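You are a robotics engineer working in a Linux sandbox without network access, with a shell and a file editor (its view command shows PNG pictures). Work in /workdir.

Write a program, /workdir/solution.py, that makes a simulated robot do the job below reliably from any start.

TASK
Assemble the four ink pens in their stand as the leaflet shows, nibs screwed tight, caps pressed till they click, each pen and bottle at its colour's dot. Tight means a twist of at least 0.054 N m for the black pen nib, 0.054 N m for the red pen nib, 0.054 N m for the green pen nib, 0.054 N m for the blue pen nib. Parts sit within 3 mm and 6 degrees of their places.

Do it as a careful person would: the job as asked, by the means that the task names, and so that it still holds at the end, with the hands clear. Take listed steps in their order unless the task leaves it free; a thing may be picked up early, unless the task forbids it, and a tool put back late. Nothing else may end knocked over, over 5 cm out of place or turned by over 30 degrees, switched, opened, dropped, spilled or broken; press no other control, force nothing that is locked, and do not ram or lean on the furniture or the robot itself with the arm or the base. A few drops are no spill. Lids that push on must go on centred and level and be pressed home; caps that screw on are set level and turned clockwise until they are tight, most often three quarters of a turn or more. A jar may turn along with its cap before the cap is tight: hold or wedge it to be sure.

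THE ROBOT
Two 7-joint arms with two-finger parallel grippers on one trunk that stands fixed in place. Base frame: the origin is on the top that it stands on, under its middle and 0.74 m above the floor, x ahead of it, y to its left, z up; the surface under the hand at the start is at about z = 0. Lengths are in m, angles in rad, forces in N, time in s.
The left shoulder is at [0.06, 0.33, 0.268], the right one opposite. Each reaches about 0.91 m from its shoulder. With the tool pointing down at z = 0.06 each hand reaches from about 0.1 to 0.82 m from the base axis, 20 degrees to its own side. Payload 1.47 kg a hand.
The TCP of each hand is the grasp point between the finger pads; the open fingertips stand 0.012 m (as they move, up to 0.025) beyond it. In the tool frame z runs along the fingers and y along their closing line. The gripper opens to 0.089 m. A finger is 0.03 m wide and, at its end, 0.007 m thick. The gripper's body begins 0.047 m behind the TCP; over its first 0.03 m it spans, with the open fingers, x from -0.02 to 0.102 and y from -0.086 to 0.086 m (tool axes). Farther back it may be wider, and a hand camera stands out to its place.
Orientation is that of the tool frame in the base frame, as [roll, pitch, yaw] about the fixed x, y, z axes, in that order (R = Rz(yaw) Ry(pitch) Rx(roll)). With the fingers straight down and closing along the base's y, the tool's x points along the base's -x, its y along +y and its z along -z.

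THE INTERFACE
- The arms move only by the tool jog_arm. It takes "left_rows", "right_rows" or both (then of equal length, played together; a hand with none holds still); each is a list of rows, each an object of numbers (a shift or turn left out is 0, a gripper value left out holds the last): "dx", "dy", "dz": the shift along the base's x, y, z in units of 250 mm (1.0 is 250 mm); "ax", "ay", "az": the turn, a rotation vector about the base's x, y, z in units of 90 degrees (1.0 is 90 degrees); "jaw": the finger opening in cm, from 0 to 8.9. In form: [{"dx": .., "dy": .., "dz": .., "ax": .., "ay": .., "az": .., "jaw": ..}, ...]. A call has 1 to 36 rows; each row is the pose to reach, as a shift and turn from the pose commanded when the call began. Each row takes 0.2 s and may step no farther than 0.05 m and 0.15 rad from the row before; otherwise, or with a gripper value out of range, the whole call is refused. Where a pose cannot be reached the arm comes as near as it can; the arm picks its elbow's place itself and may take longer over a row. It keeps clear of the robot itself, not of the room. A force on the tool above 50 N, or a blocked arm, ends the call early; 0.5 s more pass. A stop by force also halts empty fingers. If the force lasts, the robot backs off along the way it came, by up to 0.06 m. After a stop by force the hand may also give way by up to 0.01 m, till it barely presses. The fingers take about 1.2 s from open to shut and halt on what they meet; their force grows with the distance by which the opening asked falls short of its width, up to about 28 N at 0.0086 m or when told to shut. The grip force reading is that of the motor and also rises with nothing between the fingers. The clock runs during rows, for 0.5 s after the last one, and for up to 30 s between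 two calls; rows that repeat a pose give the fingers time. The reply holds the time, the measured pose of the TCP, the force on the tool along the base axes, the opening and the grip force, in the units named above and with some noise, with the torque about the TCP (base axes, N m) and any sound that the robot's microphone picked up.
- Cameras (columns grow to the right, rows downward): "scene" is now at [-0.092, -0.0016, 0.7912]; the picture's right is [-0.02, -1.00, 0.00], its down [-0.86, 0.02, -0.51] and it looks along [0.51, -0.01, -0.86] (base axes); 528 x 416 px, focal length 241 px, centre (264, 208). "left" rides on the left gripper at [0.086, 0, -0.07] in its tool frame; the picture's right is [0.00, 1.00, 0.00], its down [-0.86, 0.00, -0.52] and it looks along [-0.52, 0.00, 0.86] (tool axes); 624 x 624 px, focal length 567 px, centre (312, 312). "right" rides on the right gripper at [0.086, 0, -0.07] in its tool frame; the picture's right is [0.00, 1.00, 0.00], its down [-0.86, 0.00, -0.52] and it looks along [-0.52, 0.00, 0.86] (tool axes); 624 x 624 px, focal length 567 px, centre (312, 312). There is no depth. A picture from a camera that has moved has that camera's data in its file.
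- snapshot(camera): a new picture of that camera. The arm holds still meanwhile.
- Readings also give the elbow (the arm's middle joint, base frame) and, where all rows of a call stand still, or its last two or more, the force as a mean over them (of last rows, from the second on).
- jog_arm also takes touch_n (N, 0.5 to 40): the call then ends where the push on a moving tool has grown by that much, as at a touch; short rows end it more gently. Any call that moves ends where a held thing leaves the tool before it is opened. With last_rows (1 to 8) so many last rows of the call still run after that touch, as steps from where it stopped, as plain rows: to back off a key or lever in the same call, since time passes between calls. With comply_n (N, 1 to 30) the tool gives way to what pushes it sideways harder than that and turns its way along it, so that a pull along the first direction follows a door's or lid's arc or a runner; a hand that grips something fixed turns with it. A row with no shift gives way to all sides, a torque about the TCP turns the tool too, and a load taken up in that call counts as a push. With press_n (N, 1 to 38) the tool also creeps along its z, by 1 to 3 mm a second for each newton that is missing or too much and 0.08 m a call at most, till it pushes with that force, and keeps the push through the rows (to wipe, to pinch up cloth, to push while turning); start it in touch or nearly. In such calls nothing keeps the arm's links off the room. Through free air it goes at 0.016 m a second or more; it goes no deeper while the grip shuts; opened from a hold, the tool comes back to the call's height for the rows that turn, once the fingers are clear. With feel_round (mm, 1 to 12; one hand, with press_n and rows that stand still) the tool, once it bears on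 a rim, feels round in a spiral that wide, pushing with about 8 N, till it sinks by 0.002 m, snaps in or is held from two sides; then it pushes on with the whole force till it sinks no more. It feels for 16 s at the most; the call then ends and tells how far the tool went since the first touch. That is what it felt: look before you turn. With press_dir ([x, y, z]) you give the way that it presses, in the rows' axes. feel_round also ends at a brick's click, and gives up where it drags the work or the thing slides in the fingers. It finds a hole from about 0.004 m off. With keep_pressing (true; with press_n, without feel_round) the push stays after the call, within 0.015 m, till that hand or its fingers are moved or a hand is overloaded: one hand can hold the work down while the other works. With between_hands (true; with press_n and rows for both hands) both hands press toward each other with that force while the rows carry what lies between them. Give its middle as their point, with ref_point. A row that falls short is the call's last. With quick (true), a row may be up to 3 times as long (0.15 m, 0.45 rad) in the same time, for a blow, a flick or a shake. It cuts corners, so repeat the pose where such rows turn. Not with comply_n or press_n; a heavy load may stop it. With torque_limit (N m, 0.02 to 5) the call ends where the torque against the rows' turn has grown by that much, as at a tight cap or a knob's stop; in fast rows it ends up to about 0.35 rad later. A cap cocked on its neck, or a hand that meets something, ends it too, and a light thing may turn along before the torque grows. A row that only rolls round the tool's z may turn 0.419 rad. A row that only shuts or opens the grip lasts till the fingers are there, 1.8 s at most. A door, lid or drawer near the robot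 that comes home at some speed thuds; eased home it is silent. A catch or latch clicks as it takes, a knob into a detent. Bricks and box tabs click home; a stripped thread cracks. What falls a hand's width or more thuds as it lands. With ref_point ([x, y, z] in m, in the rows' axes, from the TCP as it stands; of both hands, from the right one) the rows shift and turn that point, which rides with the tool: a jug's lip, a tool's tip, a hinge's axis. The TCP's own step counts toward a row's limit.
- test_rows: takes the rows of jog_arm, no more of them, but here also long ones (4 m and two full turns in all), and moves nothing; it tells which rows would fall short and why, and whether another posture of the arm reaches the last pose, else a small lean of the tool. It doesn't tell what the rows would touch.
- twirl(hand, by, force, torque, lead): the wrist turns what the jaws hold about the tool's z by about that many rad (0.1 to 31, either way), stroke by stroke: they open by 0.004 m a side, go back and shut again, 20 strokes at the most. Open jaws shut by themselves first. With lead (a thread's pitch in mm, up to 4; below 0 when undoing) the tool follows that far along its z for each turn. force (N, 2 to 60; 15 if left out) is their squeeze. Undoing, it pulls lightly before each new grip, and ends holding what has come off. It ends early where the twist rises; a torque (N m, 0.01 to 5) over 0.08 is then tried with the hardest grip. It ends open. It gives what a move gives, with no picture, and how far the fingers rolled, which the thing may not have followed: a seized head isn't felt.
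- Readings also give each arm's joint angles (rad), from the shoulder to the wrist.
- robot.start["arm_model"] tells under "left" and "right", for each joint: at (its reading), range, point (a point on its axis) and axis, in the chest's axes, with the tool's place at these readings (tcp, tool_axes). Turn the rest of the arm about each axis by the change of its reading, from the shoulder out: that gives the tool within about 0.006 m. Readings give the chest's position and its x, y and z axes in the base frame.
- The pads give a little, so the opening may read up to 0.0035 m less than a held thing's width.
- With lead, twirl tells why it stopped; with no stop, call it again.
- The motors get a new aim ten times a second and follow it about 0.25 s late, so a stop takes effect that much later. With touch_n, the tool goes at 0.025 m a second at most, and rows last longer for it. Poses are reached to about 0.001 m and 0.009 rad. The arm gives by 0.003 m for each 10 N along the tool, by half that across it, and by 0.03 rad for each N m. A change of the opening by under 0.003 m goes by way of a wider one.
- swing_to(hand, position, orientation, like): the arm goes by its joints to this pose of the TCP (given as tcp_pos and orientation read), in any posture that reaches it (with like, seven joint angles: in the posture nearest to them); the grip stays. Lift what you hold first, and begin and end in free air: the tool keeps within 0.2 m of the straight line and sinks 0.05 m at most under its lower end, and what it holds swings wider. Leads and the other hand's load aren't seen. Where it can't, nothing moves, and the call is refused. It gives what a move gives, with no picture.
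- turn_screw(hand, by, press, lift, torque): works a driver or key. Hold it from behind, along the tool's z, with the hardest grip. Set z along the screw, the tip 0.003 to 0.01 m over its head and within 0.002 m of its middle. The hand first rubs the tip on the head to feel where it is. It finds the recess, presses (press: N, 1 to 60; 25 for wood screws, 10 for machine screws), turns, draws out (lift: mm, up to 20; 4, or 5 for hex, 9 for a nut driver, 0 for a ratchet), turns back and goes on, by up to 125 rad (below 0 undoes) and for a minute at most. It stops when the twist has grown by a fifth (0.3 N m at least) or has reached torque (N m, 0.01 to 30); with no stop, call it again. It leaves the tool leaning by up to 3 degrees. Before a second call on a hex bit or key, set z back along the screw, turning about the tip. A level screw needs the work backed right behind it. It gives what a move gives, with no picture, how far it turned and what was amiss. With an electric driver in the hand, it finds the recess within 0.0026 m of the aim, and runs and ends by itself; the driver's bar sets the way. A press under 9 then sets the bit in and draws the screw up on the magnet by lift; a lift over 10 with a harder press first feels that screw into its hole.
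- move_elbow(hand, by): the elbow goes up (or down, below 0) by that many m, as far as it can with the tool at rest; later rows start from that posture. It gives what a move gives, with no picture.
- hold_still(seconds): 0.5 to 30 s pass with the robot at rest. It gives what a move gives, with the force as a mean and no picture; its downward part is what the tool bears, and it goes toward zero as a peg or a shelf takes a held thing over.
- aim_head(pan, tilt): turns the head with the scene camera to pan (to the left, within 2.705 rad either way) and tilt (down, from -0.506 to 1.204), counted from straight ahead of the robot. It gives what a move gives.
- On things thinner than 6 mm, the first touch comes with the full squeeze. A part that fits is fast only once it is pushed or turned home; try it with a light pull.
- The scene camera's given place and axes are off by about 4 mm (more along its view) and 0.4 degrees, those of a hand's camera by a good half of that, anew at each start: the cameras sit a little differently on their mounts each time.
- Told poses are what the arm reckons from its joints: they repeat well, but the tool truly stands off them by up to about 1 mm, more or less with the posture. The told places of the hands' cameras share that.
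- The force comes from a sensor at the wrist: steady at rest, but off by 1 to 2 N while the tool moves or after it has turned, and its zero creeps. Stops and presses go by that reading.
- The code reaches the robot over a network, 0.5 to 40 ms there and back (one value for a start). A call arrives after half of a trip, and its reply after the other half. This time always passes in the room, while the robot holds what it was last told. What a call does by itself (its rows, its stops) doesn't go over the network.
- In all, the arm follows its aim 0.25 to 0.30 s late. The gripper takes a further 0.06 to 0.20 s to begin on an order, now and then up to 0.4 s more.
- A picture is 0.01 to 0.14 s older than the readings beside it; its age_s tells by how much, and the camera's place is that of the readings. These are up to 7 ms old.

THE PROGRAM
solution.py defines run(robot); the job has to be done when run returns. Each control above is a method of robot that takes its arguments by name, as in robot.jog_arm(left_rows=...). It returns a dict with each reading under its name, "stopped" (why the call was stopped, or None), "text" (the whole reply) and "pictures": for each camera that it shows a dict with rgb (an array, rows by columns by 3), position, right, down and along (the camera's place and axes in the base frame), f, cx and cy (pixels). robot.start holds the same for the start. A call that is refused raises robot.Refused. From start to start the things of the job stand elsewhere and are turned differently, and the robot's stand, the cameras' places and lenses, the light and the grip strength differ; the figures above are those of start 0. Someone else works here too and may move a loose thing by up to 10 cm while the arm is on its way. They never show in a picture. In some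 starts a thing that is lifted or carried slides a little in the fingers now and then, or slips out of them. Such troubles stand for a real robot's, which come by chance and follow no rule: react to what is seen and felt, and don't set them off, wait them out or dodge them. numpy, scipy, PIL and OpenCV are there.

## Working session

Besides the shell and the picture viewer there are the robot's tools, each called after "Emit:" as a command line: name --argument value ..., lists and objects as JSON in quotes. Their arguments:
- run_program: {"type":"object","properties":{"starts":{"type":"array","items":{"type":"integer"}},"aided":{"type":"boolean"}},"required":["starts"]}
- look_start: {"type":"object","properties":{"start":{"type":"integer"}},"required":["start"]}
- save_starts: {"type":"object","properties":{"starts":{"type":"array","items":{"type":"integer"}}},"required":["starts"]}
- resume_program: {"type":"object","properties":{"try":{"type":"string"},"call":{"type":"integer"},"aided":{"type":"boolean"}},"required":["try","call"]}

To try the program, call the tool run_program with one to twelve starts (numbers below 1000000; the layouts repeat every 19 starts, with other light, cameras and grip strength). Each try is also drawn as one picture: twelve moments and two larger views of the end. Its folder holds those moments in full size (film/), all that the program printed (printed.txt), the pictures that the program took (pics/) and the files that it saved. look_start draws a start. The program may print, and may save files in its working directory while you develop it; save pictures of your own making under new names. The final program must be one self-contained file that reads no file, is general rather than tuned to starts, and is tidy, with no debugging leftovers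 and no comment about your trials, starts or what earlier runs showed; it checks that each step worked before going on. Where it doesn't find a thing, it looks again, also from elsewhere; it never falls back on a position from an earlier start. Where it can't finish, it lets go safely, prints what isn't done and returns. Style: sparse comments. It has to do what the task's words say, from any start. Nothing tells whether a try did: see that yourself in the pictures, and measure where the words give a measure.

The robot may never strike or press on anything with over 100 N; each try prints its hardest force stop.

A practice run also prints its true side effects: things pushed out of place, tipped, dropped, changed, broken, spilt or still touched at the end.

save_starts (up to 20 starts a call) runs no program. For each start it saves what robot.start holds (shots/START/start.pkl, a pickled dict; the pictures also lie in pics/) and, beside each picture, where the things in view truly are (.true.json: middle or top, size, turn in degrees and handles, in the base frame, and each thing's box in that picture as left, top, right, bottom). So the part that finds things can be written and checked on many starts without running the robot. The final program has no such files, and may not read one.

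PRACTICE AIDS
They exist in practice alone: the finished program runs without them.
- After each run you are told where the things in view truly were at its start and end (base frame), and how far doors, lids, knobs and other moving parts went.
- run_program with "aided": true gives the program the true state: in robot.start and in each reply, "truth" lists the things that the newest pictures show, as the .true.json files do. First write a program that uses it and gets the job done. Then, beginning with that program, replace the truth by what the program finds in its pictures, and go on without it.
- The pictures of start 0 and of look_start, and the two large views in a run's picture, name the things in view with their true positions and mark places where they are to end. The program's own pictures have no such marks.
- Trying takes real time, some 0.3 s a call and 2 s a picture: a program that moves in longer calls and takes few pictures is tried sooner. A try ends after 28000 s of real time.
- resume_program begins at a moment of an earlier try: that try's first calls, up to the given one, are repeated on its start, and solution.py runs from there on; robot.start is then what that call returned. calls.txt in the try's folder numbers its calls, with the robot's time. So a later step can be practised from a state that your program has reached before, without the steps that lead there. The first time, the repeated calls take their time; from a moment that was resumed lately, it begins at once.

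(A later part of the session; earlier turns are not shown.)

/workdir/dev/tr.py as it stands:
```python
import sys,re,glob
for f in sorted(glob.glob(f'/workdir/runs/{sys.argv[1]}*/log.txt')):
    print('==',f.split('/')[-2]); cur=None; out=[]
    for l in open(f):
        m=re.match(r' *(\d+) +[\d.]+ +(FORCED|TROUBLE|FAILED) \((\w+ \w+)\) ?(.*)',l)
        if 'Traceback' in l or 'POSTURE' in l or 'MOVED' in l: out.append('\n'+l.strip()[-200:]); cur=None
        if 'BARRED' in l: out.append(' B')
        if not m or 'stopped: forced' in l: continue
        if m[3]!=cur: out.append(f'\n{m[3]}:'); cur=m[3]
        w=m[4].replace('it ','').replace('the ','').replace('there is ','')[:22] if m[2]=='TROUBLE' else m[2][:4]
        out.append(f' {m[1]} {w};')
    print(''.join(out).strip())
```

Emit:
run_program --starts '[36,23,19,35,27,33,29,20,31]' --aided true

```text
start 36: the program ran to its end; ended at 959 s after 502 calls; force stops 0; side effects: none; picture: runs/026_start36/film.png
truly, at the start (base frame, m): black pen barrel middle [0.371, 0.473, 0.048], turned -115.0 degrees; red pen barrel middle [0.418, 0.451, 0.048], turned -115.0 degrees; green pen barrel middle [0.276, 0.516, 0.048], turned -115.0 degrees; green ink cartridge middle [0.396, 0.404, 0.044], turned -115.0 degrees; blue pen barrel middle [0.323, 0.495, 0.048], turned -115.0 degrees; blue ink cartridge middle [0.349, 0.426, 0.044], turned -115.0 degrees; sepia ink bottle middle [0.462, -0.056, 0.032], turned -81.0 degrees; pen cleaner bottle middle [0.403, 0.221, 0.032], turned 76.0 degrees; black pen nib middle [0.425, -0.111, 0.008], turned 158.0 degrees; black pen cap middle [0.244, -0.276, 0.024], turned 29.0 degrees; red pen cap middle [0.327, -0.224, 0.036], turned 175.0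 degrees; green pen cap middle [0.351, -0.269, 0.024], turned 176.0 degrees; blue pen cap middle [0.44, -0.257, 0.024], turned -137.0 degrees; barrel holder middle [0.336, 0.46, 0.013], turned -115.0 degrees; leaflet middle [0.615, 0.139, 0.133], turned -89.0 degrees; nib holder middle [0.325, -0.195, 0.011], turned -90.0 degrees
truly, at the end (base frame, m): black pen barrel middle [0.306, 0.198, 0.048], turned 147.0 degrees; red pen barrel middle [0.306, 0.146, 0.048], turned 147.0 degrees; green pen barrel middle [0.306, 0.094, 0.048], turned 147.0 degrees; blue pen barrel middle [0.306, 0.042, 0.048], turned 148.0 degrees; sepia ink bottle middle [0.306, 0.256, 0.038], turned 134.0 degrees; pen cleaner bottle middle [0.306, -0.016, 0.038], turned 31.0 degrees; black pen cap middle [0.306, 0.198, 0.11], turned 120.0 degrees; red pen cap middle [0.306, 0.146, 0.11], turned -79.0 degrees; green pen cap middle [0.306, 0.094, 0.11], turned 1.0 degrees; blue pen cap middle [0.306, 0.042, 0.11], turned 3.0 degrees; barrel holder middle [0.336, 0.46, 0.013], turned -115.0 degrees; nib holder middle [0.325, -0.195, 0.011], turned -90.0 degrees
The pens are assembled and the bottles are in place.

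start 23: the program ran to its end; ended at 1003 s after 532 calls; force stops 0; side effects: none; picture: runs/026_start23/film.png
truly, at the start (base frame, m): black pen barrel middle [0.265, 0.253, 0.048], turned -119.0 degrees; red pen barrel middle [0.311, 0.228, 0.048], turned -119.0 degrees; red ink cartridge middle [0.149, 0.257, 0.044], turned -119.0 degrees; green pen barrel middle [0.174, 0.303, 0.048], turned -119.0 degrees; blue pen barrel middle [0.22, 0.278, 0.048], turned -119.0 degrees; sepia ink bottle middle [0.294, -0.193, 0.032], turned -46.0 degrees; pen cleaner bottle middle [0.299, -0.031, 0.032], turned -94.0 degrees; black pen nib middle [0.37, -0.358, 0.021], turned -11.0 degrees; red pen cap middle [0.199, -0.421, 0.036], turned -90.0 degrees; green pen cap middle [0.251, -0.467, 0.024], turned -74.0 degrees; blue pen cap middle [0.37, -0.452, 0.024], turned 63.0 degrees; leaflet middle [0.506, -0.109, 0.133], turned -97.0 degrees; nib holder middle [0.225, -0.395, 0.011], turned -90.0 degrees; barrel holder middle [0.23, 0.242, 0.013], turned -119.0 degrees
truly, at the end (base frame, m): black pen barrel middle [0.206, -0.002, 0.048], turned -93.0 degrees; red pen barrel middle [0.206, -0.054, 0.048], turned -93.0 degrees; green pen barrel middle [0.206, -0.106, 0.048], turned -153.0 degrees; green ink cartridge middle [0.206, -0.106, 0.066], turned -64.0 degrees; blue pen barrel middle [0.206, -0.158, 0.048], turned -153.0 degrees; blue ink cartridge middle [0.206, -0.158, 0.066], turned 61.0 degrees; sepia ink bottle middle [0.207, 0.056, 0.038], turned 172.0 degrees; pen cleaner bottle middle [0.205, -0.216, 0.038], turned -47.0 degrees; black pen cap middle [0.206, -0.002, 0.11], turned 14.0 degrees; red pen cap middle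 [0.206, -0.054, 0.11], turned 60.0 degrees; green pen cap middle [0.206, -0.106, 0.11], turned -45.0 degrees; blue pen cap middle [0.206, -0.158, 0.11], turned -78.0 degrees; barrel holder middle [0.23, 0.243, 0.013], turned -119.0 degrees; nib holder middle [0.225, -0.395, 0.011], turned -90.0 degrees
The pens are assembled and the bottles are in place.

start 19: the program ran to its end; ended at 879 s after 435 calls; force stops 0; side effects: none; picture: runs/026_start19/film.png
truly, at the start (base frame, m): black pen barrel middle [0.33, 0.325, 0.048], turned -106.0 degrees; black ink cartridge middle [0.266, 0.29, 0.044], turned -106.0 degrees; red pen barrel middle [0.38, 0.31, 0.048], turned -106.0 degrees; red ink cartridge middle [0.216, 0.305, 0.044], turned -106.0 degrees; green pen barrel middle [0.231, 0.354, 0.048], turned -106.0 degrees; green ink cartridge middle [0.366, 0.26, 0.044], turned -106.0 degrees; blue pen barrel middle [0.281, 0.34, 0.048], turned -106.0 degrees; sepia ink bottle middle [0.355, -0.149, 0.032], turned 148.0 degrees; pen cleaner bottle middle [0.398, 0.048, 0.032], turned 14.0 degrees; black pen nib middle [0.505, -0.299, 0.033], turned -33.0 degrees; black pen cap middle [0.291, -0.314, 0.01], turned 82.0 degrees; red pen nib middle [0.449, -0.266, 0.033], turned -98.0 degrees; red pen cap middle [0.414, -0.35, 0.024], turned 29.0 degrees; green pen nib middle [0.364, -0.288, 0.033], turned -177.0 degrees; green pen cap middle [0.344, -0.398, 0.024], turned -158.0 degrees; blue pen cap middle [0.462, -0.358, 0.024], turned 86.0 degrees
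truly, at the end (base frame, m): black pen barrel middle [0.306, 0.098, 0.048], turned 86.0 degrees; red pen barrel middle [0.306, 0.046, 0.048], turned -153.0 degrees; green pen barrel middle [0.306, -0.006, 0.048], turned -152.0 degrees; blue pen barrel middle [0.306, -0.058, 0.048], turned -92.0 degrees; sepia ink bottle middle [0.355, -0.149, 0.032], turned 148.0 degrees; pen cleaner bottle middle [0.398, 0.048, 0.032], turned 14.0 degrees; black pen nib middle [0.306, 0.098, 0.107], turned -29.0 degrees; black pen cap middle [0.291, -0.314, 0.01], turned 82.0 degrees; red pen cap middle [0.306, 0.046, 0.11], turned -120.0 degrees; green pen cap middle [0.306, -0.006, 0.11], turned -49.0 degrees; blue pen cap middle [0.306, -0.058, 0.11], turned -119.0 degrees; barrel holder middle [0.298, 0.307, 0.013], turned -106.0 degrees; nib holder middle [0.42, -0.288, 0.011], turned -98.0 degrees
Not done: black cap, sepia bottle, white bottle

start 35: the program ran to its end; ended at 977 s after 512 calls; force stops 0; side effects: none; picture: runs/026_start35/film.png
truly, at the start (base frame, m): black pen barrel middle [0.285, 0.405, 0.048], turned -78.0 degrees; red pen barrel middle [0.336, 0.415, 0.048], turned -78.0 degrees; green pen barrel middle [0.183, 0.383, 0.048], turned -78.0 degrees; blue pen barrel middle [0.234, 0.394, 0.048], turned -78.0 degrees; sepia ink bottle middle [0.35, -0.097, 0.032], turned -144.0 degrees; pen cleaner bottle middle [0.333, 0.152, 0.032], turned -96.0 degrees; black pen cap middle [0.157, -0.321, 0.024], turned -97.0 degrees; red pen cap middle [0.282, -0.358, 0.024], turned 166.0 degrees; green pen cap middle [0.301, -0.321, 0.036], turned -90.0 degrees; blue pen cap middle [0.391, -0.397, 0.024], turned -71.0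 degrees; leaflet middle [0.557, 0.079, 0.133], turned -102.0 degrees; barrel holder middle [0.265, 0.374, 0.013], turned -78.0 degrees; nib holder middle [0.275, -0.295, 0.011], turned -90.0 degrees
truly, at the end (base frame, m): black pen barrel middle [0.256, 0.098, 0.048], turned 149.0 degrees; red pen barrel middle [0.256, 0.046, 0.048], turned 147.0 degrees; green pen barrel middle [0.256, -0.006, 0.048], turned 147.0 degrees; blue pen barrel middle [0.256, -0.058, 0.048], turned 148.0 degrees; sepia ink bottle middle [0.256, 0.157, 0.038], turned -30.0 degrees; pen cleaner bottle middle [0.256, -0.116, 0.038], turned -170.0 degrees; black pen cap middle [0.256, 0.098, 0.11], turned -35.0 degrees; red pen cap middle [0.256, 0.046, 0.11], turned 38.0 degrees; green pen cap middle [0.256, -0.006, 0.11], turned -117.0 degrees; blue pen cap middle [0.256, -0.058, 0.11], turned -77.0 degrees; barrel holder middle [0.264, 0.374, 0.013], turned -78.0 degrees; nib holder middle [0.276, -0.294, 0.011], turned -90.0 degrees
The pens are assembled and the bottles are in place.

start 27: the program ran to its end; ended at 981 s after 510 calls; force stops 0; side effects: none; picture: runs/026_start27/film.png
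truly, at the start (base frame, m): black pen barrel middle [0.325, 0.405, 0.048], turned -100.0 degrees; black ink cartridge middle [0.264, 0.363, 0.044], turned -100.0 degrees; red pen barrel middle [0.376, 0.395, 0.048], turned -100.0 degrees; red ink cartridge middle [0.213, 0.372, 0.044], turned -100.0 degrees; green pen barrel middle [0.222, 0.423, 0.048], turned -100.0 degrees; green ink cartridge middle [0.367, 0.344, 0.044], turned -100.0 degrees; blue pen barrel middle [0.273, 0.414, 0.048], turned -100.0 degrees; blue ink cartridge middle [0.315, 0.354, 0.044], turned -100.0 degrees; sepia ink bottle middle [0.398, -0.137, 0.032], turned 31.0 degrees; pen cleaner bottle middle [0.407, 0.048, 0.032], turned -59.0 degrees; black pen nib middle [0.367, -0.277, 0.008], turned -68.0 degrees; black pen cap middle [0.267, -0.376, 0.024], turned -108.0 degrees; red pen nib middle [0.262, -0.243, 0.033], turned -84.0 degrees; red pen cap middle [0.311, -0.409, 0.024], turned -173.0 degrees; green pen nib middle [0.229, -0.235, 0.033], turned -114.0 degrees; green pen cap middle [0.352, -0.39, 0.024], turned 140.0 degrees
truly, at the end (base frame, m): black pen barrel middle [0.306, 0.098, 0.048], turned 148.0 degrees; red pen barrel middle [0.306, 0.046, 0.048], turned 147.0 degrees; green pen barrel middle [0.306, -0.006, 0.048], turned 87.0 degrees; blue pen barrel middle [0.306, -0.058, 0.048], turned -152.0 degrees; sepia ink bottle middle [0.306, 0.156, 0.038], turned -111.0 degrees; pen cleaner bottle middle [0.306, -0.116, 0.038], turned -16.0 degrees; black pen cap middle [0.306, 0.098, 0.11], turned 2.0 degrees; red pen cap middle [0.306, 0.046, 0.11], turned -142.0 degrees; green pen cap middle [0.306, -0.006, 0.11], turned 157.0 degrees; blue pen cap middle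 [0.306, -0.058, 0.11], turned -27.0 degrees; barrel holder middle [0.294, 0.384, 0.013], turned -100.0 degrees; nib holder middle [0.239, -0.272, 0.011], turned -84.0 degrees
The pens are assembled and the bottles are in place.

start 33: the program ran to its end; ended at 987 s after 515 calls; force stops 0; side effects: none; picture: runs/026_start33/film.png
truly, at the start (base frame, m): black pen barrel middle [0.285, 0.209, 0.048], turned -57.0 degrees; red pen barrel middle [0.329, 0.237, 0.048], turned -57.0 degrees; green pen barrel middle [0.197, 0.153, 0.048], turned -57.0 degrees; blue pen barrel middle [0.241, 0.181, 0.048], turned -57.0 degrees; sepia ink bottle middle [0.375, -0.266, 0.032], turned -172.0 degrees; pen cleaner bottle middle [0.457, -0.124, 0.032], turned 90.0 degrees; black pen nib middle [0.403, -0.369, 0.033], turned -90.0 degrees; blue pen cap middle [0.45, -0.454, 0.024], turned 61.0 degrees; nib holder middle [0.325, -0.395, 0.011], turned -90.0 degrees; leaflet middle [0.624, -0.094, 0.133], turned -92.0 degrees; barrel holder middle [0.277, 0.173, 0.013], turned -57.0 degrees
truly, at the end (base frame, m): black pen barrel middle [0.306, -0.002, 0.048], turned -33.0 degrees; red pen barrel middle [0.306, -0.054, 0.048], turned 148.0 degrees; red ink cartridge middle [0.306, -0.054, 0.066], turned 177.0 degrees; green pen barrel middle [0.306, -0.106, 0.048], turned -93.0 degrees; green ink cartridge middle [0.306, -0.106, 0.066], turned 177.0 degrees; blue pen barrel middle [0.306, -0.158, 0.048], turned 148.0 degrees; blue ink cartridge middle [0.306, -0.158, 0.066], turned 177.0 degrees; sepia ink bottle middle [0.306, 0.056, 0.038], turned -58.0 degrees; pen cleaner bottle middle [0.306, -0.216, 0.038], turned -120.0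 degrees; black pen cap middle [0.306, -0.002, 0.11], turned -43.0 degrees; red pen cap middle [0.306, -0.054, 0.11], turned -76.0 degrees; green pen cap middle [0.306, -0.106, 0.11], turned -98.0 degrees; blue pen cap middle [0.306, -0.158, 0.11], turned -176.0 degrees; nib holder middle [0.325, -0.395, 0.011], turned -90.0 degrees; barrel holder middle [0.277, 0.173, 0.013], turned -57.0 degrees
The pens are assembled and the bottles are in place.

start 29: the program ran to its end; ended at 1097 s after 587 calls; force stops 0; side effects: none; picture: runs/026_start29/film.png
truly, at the start (base frame, m): black pen barrel middle [0.323, 0.275, 0.048], turned -87.0 degrees; black ink cartridge middle [0.274, 0.221, 0.044], turned -87.0 degrees; red pen barrel middle [0.375, 0.278, 0.048], turned -87.0 degrees; red ink cartridge middle [0.222, 0.218, 0.044], turned -87.0 degrees; green pen barrel middle [0.219, 0.27, 0.048], turned -87.0 degrees; green ink cartridge middle [0.378, 0.226, 0.044], turned -87.0 degrees; blue pen barrel middle [0.271, 0.273, 0.048], turned -87.0 degrees; blue ink cartridge middle [0.326, 0.223, 0.044], turned -87.0 degrees; sepia ink bottle middle [0.385, -0.301, 0.032], turned 2.0 degrees; pen cleaner bottle middle [0.403, 0.054, 0.032], turned -119.0 degrees; black pen nib middle [0.349, -0.308, 0.007], turned 150.0 degrees; black pen cap middle [0.194, -0.474, 0.01], turned -52.0 degrees; red pen nib middle [0.301, -0.394, 0.033], turned -111.0 degrees; red pen cap middle [0.288, -0.48, 0.01], turned 3.0 degrees; green pen nib middle [0.262, -0.396, 0.033], turned -1.0 degrees; green pen cap middle [0.326, -0.51, 0.024], turned -32.0 degrees
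truly, at the end (base frame, m): black pen barrel middle [0.306, -0.002, 0.048], turned 147.0 degrees; red pen barrel middle [0.306, -0.054, 0.048], turned -153.0 degrees; green pen barrel middle [0.306, -0.106, 0.048], turned -153.0 degrees; blue pen barrel middle [0.306, -0.158, 0.048], turned 27.0 degrees; sepia ink bottle middle [0.306, 0.056, 0.038], turned 21.0 degrees; pen cleaner bottle middle [0.306, -0.216, 0.038], turned -117.0 degrees; black pen cap middle [0.306, -0.002, 0.11], turned 39.0 degrees; red pen cap middle [0.306, -0.054, 0.11], turned 165.0 degrees; green pen cap middle [0.306, -0.106, 0.11], turned 81.0 degrees; blue pen cap middle [0.306, -0.158, 0.11], turned 104.0 degrees; barrel holder middle [0.298, 0.248, 0.013], turned -87.0 degrees; nib holder middle [0.311, -0.404, 0.011], turned -86.0 degrees
The pens are assembled and the bottles are in place.

start 20: the program ran to its end; ended at 1038 s after 558 calls; force stops 0; side effects: none; picture: runs/026_start20/film.png
truly, at the start (base frame, m): black pen barrel middle [0.422, 0.254, 0.048], turned -116.0 degrees; red pen barrel middle [0.469, 0.231, 0.048], turned -116.0 degrees; green pen barrel middle [0.328, 0.298, 0.048], turned -116.0 degrees; green ink cartridge middle [0.446, 0.184, 0.044], turned -116.0 degrees; blue pen barrel middle [0.375, 0.276, 0.048], turned -116.0 degrees; blue ink cartridge middle [0.399, 0.207, 0.044], turned -116.0 degrees; sepia ink bottle middle [0.391, -0.218, 0.032], turned -11.0 degrees; pen cleaner bottle middle [0.389, 0.068, 0.032], turned 173.0 degrees; black pen nib middle [0.379, -0.325, 0.021], turned 133.0 degrees; red pen nib middle [0.34, -0.349, 0.033], turned -147.0 degrees; red pen cap middle [0.261, -0.489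, 0.024], turned 43.0 degrees; green pen cap middle [0.351, -0.421, 0.036], turned -90.0 degrees; blue pen cap middle [0.42, -0.461, 0.024], turned -7.0 degrees; leaflet middle [0.581, -0.204, 0.133], turned -81.0 degrees; barrel holder middle [0.387, 0.241, 0.013], turned -116.0 degrees; nib holder middle [0.325, -0.395, 0.011], turned -90.0 degrees
truly, at the end (base frame, m): black pen barrel middle [0.306, -0.002, 0.048], turned 148.0 degrees; red pen barrel middle [0.306, -0.054, 0.048], turned 148.0 degrees; green pen barrel middle [0.306, -0.106, 0.048], turned -152.0 degrees; blue pen barrel middle [0.306, -0.158, 0.048], turned 148.0 degrees; sepia ink bottle middle [0.307, 0.056, 0.038], turned 23.0 degrees; pen cleaner bottle middle [0.306, -0.217, 0.038], turned 171.0 degrees; black pen cap middle [0.306, -0.002, 0.11], turned -34.0 degrees; red pen cap middle [0.306, -0.054, 0.11], turned -178.0 degrees; green pen cap middle [0.306, -0.106, 0.11], turned 100.0 degrees; blue pen cap middle [0.306, -0.158, 0.11], turned 157.0 degrees; barrel holder middle [0.387, 0.241, 0.013], turned -116.0 degrees; nib holder middle [0.325, -0.395, 0.011], turned -90.0 degrees
The pens are assembled and the bottles are in place.

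start 31: the program ran to its end; ended at 1002 s after 519 calls; force stops 0; side effects: none; picture: runs/026_start31/film.png
truly, at the start (base frame, m): black pen barrel middle [0.39, 0.335, 0.048], turned -96.0 degrees; black ink cartridge middle [0.333, 0.289, 0.044], turned -96.0 degrees; red pen barrel middle [0.442, 0.33, 0.048], turned -96.0 degrees; green pen barrel middle [0.286, 0.346, 0.048], turned -96.0 degrees; green ink cartridge middle [0.436, 0.278, 0.044], turned -96.0 degrees; blue pen barrel middle [0.338, 0.34, 0.048], turned -96.0 degrees; blue ink cartridge middle [0.384, 0.283, 0.044], turned -96.0 degrees; sepia ink bottle middle [0.407, -0.177, 0.032], turned 106.0 degrees; pen cleaner bottle middle [0.391, -0.055, 0.032], turned 118.0 degrees; black pen nib middle [0.434, -0.349, 0.021], turned -172.0 degrees; black pen cap middle [0.254, -0.422, 0.024], turned -120.0 degrees; red pen nib middle [0.412, -0.279, 0.021], turned -156.0 degrees; red pen cap middle [0.312, -0.412, 0.024], turned 83.0 degrees; green pen nib middle [0.327, -0.253, 0.021], turned -43.0 degrees; green pen cap middle [0.396, -0.405, 0.024], turned -30.0 degrees; blue pen cap middle [0.469, -0.403, 0.024], turned 81.0 degrees
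truly, at the end (base frame, m): black pen barrel middle [0.306, 0.048, 0.048], turned 148.0 degrees; red pen barrel middle [0.306, -0.004, 0.048], turned 148.0 degrees; red ink cartridge middle [0.306, -0.004, 0.066], turned -65.0 degrees; green pen barrel middle [0.306, -0.056, 0.048], turned -152.0 degrees; green ink cartridge middle [0.306, -0.056, 0.066], turned 178.0 degrees; blue pen barrel middle [0.306, -0.108, 0.048], turned -93.0 degrees; blue ink cartridge middle [0.306, -0.108, 0.066], turned 177.0 degrees; sepia ink bottle middle [0.306, 0.106, 0.038], turned -28.0 degrees; pen cleaner bottle middle [0.306, -0.166, 0.038], turned -118.0 degrees; black pen cap middle [0.306, 0.048, 0.11], turned -148.0 degrees; red pen cap middle [0.306, -0.004, 0.11], turned 87.0 degrees; green pen cap middle [0.306, -0.056, 0.11], turned -173.0 degrees; blue pen cap middle [0.306, -0.108, 0.11], turned -103.0 degrees; barrel holder middle [0.361, 0.312, 0.013], turned -96.0 degrees; nib holder middle [0.325, -0.345, 0.011], turned -90.0 degrees
The pens are assembled and the bottles are in place.
```

```bash
cd /workdir/dev; wc -l src/*.py; python3 tr.py 026 | head -60; ls /workdir | head -80
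```

```text
   119 src/00_head.py
   170 src/10_shapes.py
   181 src/20_picture.py
    85 src/30_find.py
   177 src/35_parts.py
   234 src/40_arm.py
   196 src/50_plan.py
   233 src/55_scene.py
   206 src/60_hands.py
   486 src/70_job.py
  2087 total
== 026_start19
cap black: 335 no room to get at it; 425 no room to get at it; 429 no room to get at it;
== 026_start20
B
cap black: 336 right arm was stopped:; 369 does not go in as was ; B
== 026_start23
B
cap red: 380 right arm was stopped:;
== 026_start27

== 026_start29
nib black: 232 does not go in as was ;
cap red: 424 does not go in as was ;
== 026_start31
B
barrel blue: 117 left arm was stopped: ;
== 026_start33

== 026_start35

== 026_start36

dev
pics
runs
shots
solution.py
start0
```

```bash
cd /workdir/dev; cat src/70_job.py
```

```text
# ---------------------------------------------------------------- the job

@dataclass(frozen=True)
class Seat:
    """Heights in mm where a part's foot enters, is caught, comes to rest and ends, and that the fingers stay above."""
    mouth: float
    caught: float
    rest: float
    home: float
    ledge: float

    @property
    def hover(self):
        return self.mouth + 16


Plan = collections.namedtuple("Plan", "cost arm grasp jaw")
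SEATS = {"barrel": Seat(28, 21, 6, 6, 28), "cartridge": Seat(90, 76, 28, 28, 90), "nib": Seat(104, 97, 89.4, 86, 86),
         "cap": Seat(128, 114, 87.5, 86, 86), "bottle": Seat(28, 21, 6, 6, 28)}
AIMS = np.array([0, 1.8, -1.8, 3.6, -3.6]) * MM
SEAT_VIEWS = ((1.0, 0.95, 0.2), (2.4, 0.8, 0.2))
STAND_VIEWS = ((0.7, 0.85, 0.3), (1.3, 0.7, 0.3))
SLIDES = np.array([0, 5, 10, 15, 20, -5]) * MM
NIB_TORQUE = 0.1
NIB_LEAD = 1.1
CAP_FORCES = (12, 18, 26)
LEAST_THREAD = 3 * PI
ROUNDS, ATTEMPTS = 3, 5


class Job(Worker):
    def __init__(self, robot):
        super().__init__(robot)
        self.rolled = {}
        self.fastened = set()
        self.boldness = 0.0

    def seat_pose(self, key, height, yaw=0.0):
        stand = self.scene.stand
        return level(*stand([0, self.scene.places[key[1]], 0])[:2], height * MM, stand.yaw + yaw)

    def as_seated(self, key):
        seat = SEATS[key[0]]
        return Part(*key, self.seat_pose(key, seat.home if key in self.fastened else seat.rest))

    def in_seat(self, part):
        due = self.as_seated(part.key)
        aside, above = norm((part.middle - due.middle)[:2]), part.middle[2] - due.middle[2]
        return aside < 4 * MM and -6 * MM < above < 2.5 * MM and part.pose.axis[2] > 0.99

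    def cheapest(self, arm, options, jaw, obstacles, count=1):
        """The best of some (cost, tool pose) options that the arm can reach from above with room for the hand."""
        def beaten(cost):
            return len(rated) >= count and cost >= rated[count - 1][0]

        boxes, rated = hand_boxes(jaw), []
        options = [(cost + self.boldness * self.random.random(), tool) for cost, tool in options]
        for cost, tool in sorted(options, key=lambda option: option[0]):
            if beaten(cost):
                break
            if lowest(tool, BODY_BOXES) < 4 * MM or lowest(tool, boxes) < MM or clearance(tool, boxes, self.body) < 0.016:
                continue
            gap = clearance(tool, boxes, obstacles, 0.012)
            cost += 1.5 * ramp(gap, 0.012, 0) ** 2
            if gap < 1.4 * MM or beaten(cost):
                continue
            cost += self.effort(arm, tool, obstacles)
            if cost < np.inf and all(clearance(tool.shifted(UP * rise), boxes, obstacles, 0.002) > 1.4 * MM
                                     for rise in (0.015, 0.03, 0.05, 0.07, 0.1)):
                rated = sorted(rated + [(cost, tool)], key=lambda option: option[0])
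        return rated[:count]

    def seatings(self, arm, held):
        """The best way to hold this part in its seat, as a list of one (cost, tool pose) or none."""
        if held.endwise:
            return []
        seat, pens, options = SEATS[held.kind], self.scene.pens, []
        for yaw in np.radians(np.arange(0, 360, 60 if held.kind == "barrel" else 15)):
            tool = self.seat_pose(held.key, seat.rest, yaw) @ held.pose.inverse()
            short = (seat.ledge + 2) * MM - lowest(tool, finger_boxes(held.shape.width))
            cost = 0.2 * abs(wrap(yaw_and_lean(tool)[0] - arm.sense * PI / 2))
            if short < (seat.caught - seat.rest) * MM:
                over = tool.shifted(UP * (seat.hover - seat.rest) * MM)
                cost += 8 * hidden(over(CAMERA_AT), (over @ held.pose)(SKINS[held.kind][::5]), pens).mean()
                options.append((cost, tool.shifted(UP * max(0, short))))
        obstacles = self.obstacles(held.key)
        beside = np.linalg.norm((obstacles - self.seat_pose(held.key, 0).p)[:, :2], axis=1) > 0.012
        return self.cheapest(arm, options, held.shape.width + JAW_MARGIN, obstacles[beside])

    def plan_pick(self, part, styles=(seating_grasps, side_pinches, end_pinches), without=()):
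        """The best plan for taking the part up, or None."""
        def promising(cost):
            return all(cost + 0.5 < plan.cost for plan in plans)

        obstacles, arms = self.obstacles(part.key, *(other.key for other in without)), self.nearest_arms(part.middle)
        for style, margin in itertools.product(styles, (JAW_MARGIN, JAW_MARGIN / 2)):
            jaw, plans = (part.shape.length if style is end_pinches else part.shape.width) + margin, []
            ways = [(cost + rank + self.boldness * self.random.random(), arm, tools)
                    for cost, tools in style(part, self.scene.floor) for rank, arm in enumerate(arms)]
            for least, arm, tools in sorted(ways, key=lambda way: way[0]):
                if not promising(least):
                    break
                for cost, tool in self.cheapest(arm, [(least, tool) for tool in tools], jaw, obstacles):
                    if style is not seating_grasps:
                        plans.append(Plan(cost, arm, tool, jaw))
                    elif promising(cost):
                        endings = self.seatings(arm, gripped(part, tool))
                        plans += [Plan(cost + more, arm, tool, jaw) for more, _ in endings]
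            if plans:
                note(" plans", style.__name__, *[(c, a.side, yaw_and_lean(t)[0], norm(yaw_and_lean(t)[1])) for c, a, t, _ in sorted(plans, key=lambda p: p[0])[:2]], jaw)
                return min(plans, key=lambda plan: plan.cost)
        return None

    def descend(self, arm, part, tool, jaw):
        """Looks at the part from above, and lowers the hand to it. Returns the part as it was seen."""
        rise = UP * (max(SAFE_HEIGHT, part.top + 0.015) - lowest(tool, hand_boxes(jaw)))
        self.go(arm, tool.shifted(rise), max(jaw, part.shape.width + JAW_MARGIN), then=tool)
        picture = arm.look()
        seen = self.scene.confirm(part, [picture], 3 * MM)
        if not seen and part is self.examined and not self.scene.in_full_view(part, picture):
            seen = part
        if not seen:
            raise Trouble("it is no longer where it was")
        tool = seen.pose @ part.pose.inverse() @ tool
        tool = tool.turned(turn_vector(part.pose.R @ seen.pose.R.T) * [1, 1, 0], tool(PAD_MIDDLE))
        arm.move(tool.shifted(rise - 4 * MM * UP), jaw=jaw)
        arm.move(tool, 5 * MM, touch_n=4)
        if arm.pose.p[2] > tool.p[2] + 2.5 * MM:
            raise Trouble("the hand met something on its way down")
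        return seen

    def pick(self, part, plan):
        arm, seen = plan.arm, self.descend(plan.arm, part, plan.grasp, plan.jaw)
        arm.set_jaw(gripped(seen, arm.pose).squeeze)
        held = gripped(seen, arm.pose, arm.opening)
        note(" shut", arm.opening * 1000, (arm.pose.inverse() @ seen.pose).p * 1000, arm.read("ft_force"))
        least, most = (-6 * MM, 6 * MM) if held.endwise else (-3 * MM, 2 * held.shape.radius - held.span + 1.2 * MM)
        if not least < arm.opening - held.span < most:
            raise Trouble("the fingers did not close on it alone")
        arm.held = held
        del self.scene.parts[part.key]
        self.link.clicked.discard(part.key)
        self.fastened.discard(part.key)
        arm.move(arm.aim.shifted(UP * 0.03), 0.01)
        self.check_hold(arm)

    def clear_way(self, part):
        """Takes up a loose neighbour that keeps the hand from the part, unless its own turn is about to come."""
        loose = [other for other in self.scene.others(part.key) if not self.in_seat(other)]
        loose = sorted(loose, key=lambda other: norm(other.middle - part.middle))[:4]
        other = next((other for i, other in enumerate(loose) if self.plan_pick(part, without=loose[:i + 1])), None)
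        plan = other and (other.kind != part.kind or self.boldness) and self.plan_pick(other)
        if not plan:
            raise Stuck("there is no room to get at it")
        self.pick(other, plan)
        raise Trouble(f"the {other.colour} {other.kind} was in its way")

    def fetch(self, part):
        """Takes the part up, if possible so that it can go straight into its seat."""
        plan = self.plan_pick(part)
        if plan:
            self.pick(part, plan)
        else:
            self.clear_way(part)

    def check_hold(self, arm):
        if not arm.holds:
            raise Trouble("it slipped out of the fingers")

    def refit_held(self, arm, picture):
        """Measures how the part sits in the fingers, and tells whether it is plainly still as it was."""
        def in_hand(x):
            return held.pose.shifted(-slide * ways[2]).turned([0, x[3], 0], PAD_MIDDLE).shifted(x[:3] @ ways)

        self.check_hold(arm)
        held, fits = gripped(arm.held, level(0, 0, 0), arm.opening), []
        ways = np.array([np.cross([0, 1, 0], held.pose.axis), [0, 1, 0], held.pose.axis])
        for slide in SLIDES:
            x, support = fit_edges(held.shape, [picture], lambda x, _: arm.pose @ in_hand(x),
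                                   [0.7 * MM, 0.8 * MM, 1.5 * MM, 0.012], (24, 10, 4, 3), self.scene.pens)
            fits.append((support - 0.03 * bool(slide), in_hand(x)))
        rating, pose = max(fits, key=lambda fit: fit[0])
        note(" in hand", (held.placed(pose).middle - arm.held.middle) * 1000, swing(held.pose.axis, pose.axis)[1], rating, fits[0][0], len(fits))
        if rating < max(0.4, 0.56 - 0.2 * self.boldness):
            self.barred.append((arm, arm.aim))
            return False
        arm.held = held.placed(pose)
        return norm(pose.p - held.pose.p) < 3 * MM

    def drift(self, picture):
        """How far the stand seems shifted from this posture."""
        stand = self.scene.stand
        x, support = fit_edges(STAND, [picture], lambda x, _: stand.shifted(x), np.array([0.6, 0.6, 0.2]) * MM,
                               (5, 3), self.scene.parts.values())
        note(" drift", x * 1000, support)
        return x * [1, 1, 0] * (support > 0.5 and norm(x) < 2 * MM)

    def line_up(self, arm):
        """Brings the held part over its seat, and returns the pose that it is to have there, or None."""
        for _ in range(4):
            for _, tool in self.seatings(arm, arm.held):
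                target = tool @ arm.held.pose
                self.go(arm, tool.shifted(UP * (SEATS[arm.held.kind].hover * MM - target.p[2])), then=tool)
                picture = arm.look()
                if self.refit_held(arm, picture):
                    return target.shifted(self.drift(picture))
        return None

    def insert(self, arm, target):
        """Lowers the held part towards this pose, and tells whether it went in."""
        def tool_at(height):
            return target.shifted(UP * (height * MM - target.p[2])) @ arm.held.pose.inverse()

        def foot():
            return arm.pose(arm.held.pose.p)[2] / MM

        def lower(force):
            heights = np.r_[np.arange(seat.mouth + 4, seat.mouth - 5, -1.5), np.arange(seat.mouth - 6, 0, -3)]
            arm.follow([tool_at(h) for h in heights if deepest + 1 < h < foot()] + [tool_at(deepest)], touch_n=force)
            self.check_hold(arm)
            note(" lowered", foot(), deepest, arm.read("ft_force"))

        seat = SEATS[arm.held.kind]
        deepest = max(seat.rest, seat.ledge + 1.5 - lowest(tool_at(0), finger_boxes(arm.opening)) / MM)
        arm.move(tool_at(seat.mouth + 7))
        self.check_hold(arm)
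        lower(4)
        if deepest + 4 < foot() < seat.mouth - 1.5:
            lower(8)
        if foot() < max(seat.caught, deepest + 1.5):
            return True
        arm.move(tool_at(seat.hover), 6 * MM)
        return False

    def put_in(self, arm):
        """Puts the held part into its seat. After a miss it aims farther or nearer along the camera's view."""
        key = arm.held.key
        for ahead in AIMS:
            target = self.line_up(arm)
            if not target:
                break
            if self.insert(arm, target.shifted(ahead * np.cross(UP, arm.pose.R[:, 1]))):
                self.let_go(arm, self.as_seated(key))
                self.inspect(key, [arm.look()])
                return
        self.within_reach(self.set_down, arm)
        raise Trouble("it does not go in as it was held")

    def let_go(self, arm, part):
        """Leaves the held part at this place, and lifts the hand clear of it."""
        jaw, arm.held = arm.held.span + JAW_MARGIN, None
        self.scene.put(part)
        arm.set_jaw(jaw)
        self.lift(arm, part.top + 0.02)

    def lift(self, arm, height):
        rise = height - lowest(arm.aim, hand_boxes(arm.opening, arm.held))
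        if rise > 2 * MM:
            arm.move(arm.aim.shifted(UP * rise), 0.015)

    def seen_seated(self, key, pictures):
        seen = self.scene.confirm_seated(self.as_seated(key), pictures)
        return seen if seen and self.in_seat(seen) else None

    def inspect(self, key, pictures):
        """Checks that the part is in its seat, from the side too if these pictures leave a doubt."""
        due, seen = self.as_seated(key), self.seen_seated(key, pictures)
        if not seen:
            pictures = self.look_at(due.at(due.shape.length), SEAT_VIEWS)
            seen = self.scene.confirm_seated(due, pictures, (SEATS[key[0]].mouth + 2) * MM)
        if not seen:
            raise Trouble("it is not in its seat")
        self.scene.put(seen)
        if not self.in_seat(seen):
            raise Trouble("it sits too high or askew")

    def reach_seated(self, key, height, jaw):
        """Lowers an upright hand over a seated part, until its fingertips are at this height on the part."""
        part = self.as_seated(key)
        for arm in sorted(self.arms, key=lambda arm: arm.parked):
            options = [(0.2 * abs(turned), tool_pose(part.at(height + fingertip(jaw)), arm.sense * PI / 2 + turned))
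                       for turned in np.radians(np.arange(-180, 180, 15))]
            for _, tool in self.cheapest(arm, options, jaw, self.obstacles(key)):
                self.go(arm, tool.shifted(UP * (part.shape.length - height + 0.025)), part.shape.width + JAW_MARGIN)
                seen = self.seen_seated(key, [arm.look()])
                if not seen:
                    raise Trouble("it is not in its seat")
                tool = tool.shifted((seen.at(height) - part.at(height)) * [1, 1, 0])
                arm.set_jaw(jaw)
                arm.move(tool.shifted(UP * (part.shape.length - height + 0.012)))
                arm.move(tool, 4 * MM, touch_n=4)
                if arm.pose.p[2] > tool.p[2] + 5 * MM:
                    raise Trouble("the hand met something on its way down")
                return arm
        raise Trouble("there is no room to get at it")

    def twirl(self, arm, angle):
        """Tells how far the fingers rolled, and why they stopped if they did."""
        reply = self.link.call("twirl", hand=arm.side, by=angle, lead=float(np.sign(angle) * NIB_LEAD),
                               torque=NIB_TORQUE if angle > 0 else 2 * NIB_TORQUE)
        arm.forget_aim()
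        note(" twirl", angle, reply.get("fingers rolled"), reply["stopped"])
        return abs(float(reply.get("fingers rolled", 0))), reply["stopped"] or ""

    def screw(self, arm, key):
        """Turns the nib until the twist is reached. One that binds early is cocked, and is undone again."""
        for angle in (24, 8):
            rolled, stop = self.twirl(arm, angle)
            self.rolled[key] = self.rolled.get(key, 0.0) + rolled
            if stop:
                break
        if "twist" not in stop:
            raise Trouble("it did not screw tight")
        if self.rolled[key] < LEAST_THREAD:
            self.twirl(arm, -self.rolled.pop(key) - 1)
            raise Trouble("its thread binds")
        self.fastened.add(key)

    def press(self, arm, key):
        """Presses on the cap with shut fingers, harder and harder until it has clicked."""
        for force in CAP_FORCES:
            arm.follow([arm.aim] * 3, press_n=force, press_dir=[0, 0, -1])
            note(" press", force, key in self.link.clicked, arm.pose.p * 1000)
            if key in self.link.clicked:
                self.fastened.add(key)
                return
        raise Trouble("it did not click")

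    def fasten(self, key):
        """Screws on a nib or presses home a cap that rests loose on its pen."""
        part = self.as_seated(key)
        if part.kind == "nib":
            arm = self.reach_seated(key, GRIPS["nib"][0] * MM, part.shape.width + JAW_MARGIN)
            self.screw(arm, key)
        else:
            arm = self.reach_seated(key, part.shape.length, 0)
            self.press(arm, key)
            self.lift(arm, part.top + 0.02)
        arm.set_jaw(part.shape.width + JAW_MARGIN)
        self.lift(arm, part.top + 0.02)
        self.inspect(key, [arm.look()])

    def find(self, key):
        scene, due = self.scene, self.as_seated(key)
        side = 1 if key[0] in ("barrel", "cartridge") else -1
        near = scene.lost[key].middle if key in scene.lost else scene.stand([0, 0.3 * side, 0])
        if norm((near - due.middle)[:2]) < 0.03:
            with contextlib.suppress(Trouble):
                self.inspect(key, [])
        if key not in scene.parts:
            self.search(key, near)

    def advance(self, key):
        """Does the next thing that the part needs."""
        part, carriers = self.scene.parts.get(key), [arm for arm in self.arms if arm.held]
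        note("ADVANCE", key, part, len(carriers))
        if carriers and carriers[0].held.key == key:
            self.put_in(carriers[0])
        elif carriers:
            self.set_down(carriers[0])
        elif not part:
            self.find(key)
        elif not part.upright and part is not self.examined:
            self.examine(key)
        elif not self.in_seat(part):
            self.fetch(part)
        elif key[0] in ("nib", "cap") and key not in self.fastened:
            self.fasten(key)
        else:
            self.scene.seated.add(key)

    def recover(self, key):
        """Lifts the hand clear. Unless the part is still in the fingers, it has to be found anew."""
        for arm in self.arms:
            if arm.held:
                arm.set_jaw(arm.held.squeeze)
            if arm.held and not arm.holds:
                part, arm.held = arm.held, None
                self.scene.lost[part.key] = part.placed(level(*arm.pose(part.middle)[:2], 0))
            if not arm.parked:
                if not arm.held and arm.read("finger_force") > 2:
                    arm.set_jaw(arm.opening + JAW_MARGIN)
                self.lift(arm, 0.15)
        self.scene.lose(key)

    def restings(self, arm, tool, obstacles):
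        """Ways, with their costs, to bring the held part on to a free spot of the table with the tool slanted like this."""
        part = arm.held.placed(tool @ arm.held.pose)
        skin = part.pose(SKINS[part.kind])
        under = part.middle * [1, 1, 0] + UP * (min(lowest(tool, finger_boxes(arm.opening)), skin[:, 2].min()) - TIP_GAP)
        spots = TABLE_CELLS[::15, ::15].reshape(-1, 3)
        room = cKDTree(obstacles[:, :2]).query(spots[:, :2])[0] - norm(np.ptp(skin[:, :2], axis=0)) / 2
        handy = (np.linalg.norm((spots - arm.chain.shoulder)[:, :2], axis=1) > 0.29) & (spots[:, 0] > 0.08)
        good = (room > 0.045) & handy & self.scene.on_table(spots, -0.1)
        seat = self.seat_pose(part.key, 0).p
        for (spot, gap), yaw in itertools.product(zip(spots[good], room[good]), np.arange(-4, 4) * PI / 4):
            if arm in self.nearest_arms(spot):
                outward = (yawed(yaw) @ part.pose.axis) @ heading(bearing(spot - arm.chain.shoulder))
                cost = 3 * (norm(spot - under) + norm(spot - seat)) + 0.1 * abs(yaw) - 0.3 * outward - 5 * min(gap, 0.09)
                yield cost, tool.shifted(spot - under).turned(UP * yaw, spot)

    def set_down(self, arm):
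        """Puts the held part on the table: standing if it is stout and the hand can stand it up, else lying."""
        def whole_cost(option):
            plan = self.plan_pick(held.placed(option[1] @ held.pose), [seating_grasps])
            return option[0] + (plan.cost if plan else 100)

        held, obstacles, now = arm.held, self.obstacles(), arm.pose
        ways = [now.turned(now.R[:, 1] * angle, now.p) for angle in np.arange(-2, 2, 0.02)]
        lying = min((way for way in ways if way.axis[2] < -0.45 and way.R[2, 0] > -0.6),
                    key=lambda way: abs((way @ held.pose).axis[2]) + 0.01 * way.axis[2], default=now)
        stands = (now @ held.pose).axis[2] > 0.98 and held.kind != "cartridge"
        for slanted in [now, lying] if stands else [lying]:
            options = self.cheapest(arm, self.restings(arm, slanted, obstacles), held.span + JAW_MARGIN, obstacles, 32)
            if options:
                break
        else:
            raise Trouble("there is no free spot to set it down on")
        _, tool = min(options[::4], key=whole_cost)
        self.go(arm, tool.shifted(UP * SAFE_HEIGHT), then=tool)
        arm.move(tool, 4 * MM, touch_n=4)
        note(" set down", held.placed(arm.pose @ held.pose))
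        self.let_go(arm, held.placed(arm.pose @ held.pose))

    def install(self, key, round_):
        """Works on the part until it is done or has given too much trouble. Ends with empty hands."""
        self.link.subject, self.barred = key, []
        for attempt in range(ATTEMPTS + 2):
            self.boldness = 0.4 * (max(0, attempt - 1) + round_)
            try:
                while attempt < ATTEMPTS and key not in self.scene.seated:
                    self.within_reach(self.advance, key)
                for arm in self.arms:
                    if arm.held:
                        self.within_reach(self.set_down, arm)
                        self.scene.lose(key)
                return
            except Trouble as trouble:
                print(f"{key[1]} {key[0]}: {trouble}")
                note("TROUBLE", key, trouble)
                if isinstance(trouble, Stuck):
                    return
                self.recover(key)
        raise Trouble(f"the {key[1]} {key[0]} cannot be put down")

    def audit(self):
        """Looks whether the uppermost part in each hole is still in place. What is not has to be put in again."""
        scene = self.scene
        pictures = self.look_at(scene.stand([0, 0, 0.05]), STAND_VIEWS)
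        for colour in scene.places:
            for key in [(kind, colour) for kind in reversed(SEATS) if (kind, colour) in scene.seated]:
                try:
                    self.inspect(key, pictures)
                    break
                except Trouble as trouble:
                    print(f"{colour} {key[0]}: {trouble}")
                    note("TROUBLE", key, "AUDIT", trouble)
                    scene.seated.remove(key)
                    scene.lose(key)

    def missing(self):
        return [key for key in ALL_PARTS if not self.scene or key not in self.scene.seated]

    def assemble(self):
        """Installs the parts kind by kind. One that gives trouble is tried again after the others of its kind."""
        rounds = collections.Counter()
        while keys := [key for key in self.missing() if key[0] == self.missing()[0][0] and rounds[key] < ROUNDS]:
            for key in sorted(keys, key=lambda key: -self.scene.places[key[1]]):
                self.install(key, rounds[key])
            rounds.update(keys)
            self.audit()

    def work(self):
        try:
            self.find_bearings()
            self.assemble()
            for arm in self.arms:
                self.park(arm)
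        except Trouble as trouble:
            print(trouble)
        missing = ", ".join(f"{colour} {kind}" for kind, colour in self.missing())
        print(f"Not done: {missing}" if missing else "The pens are assembled and the bottles are in place.")


def run(robot):
    Job(robot).work()
```

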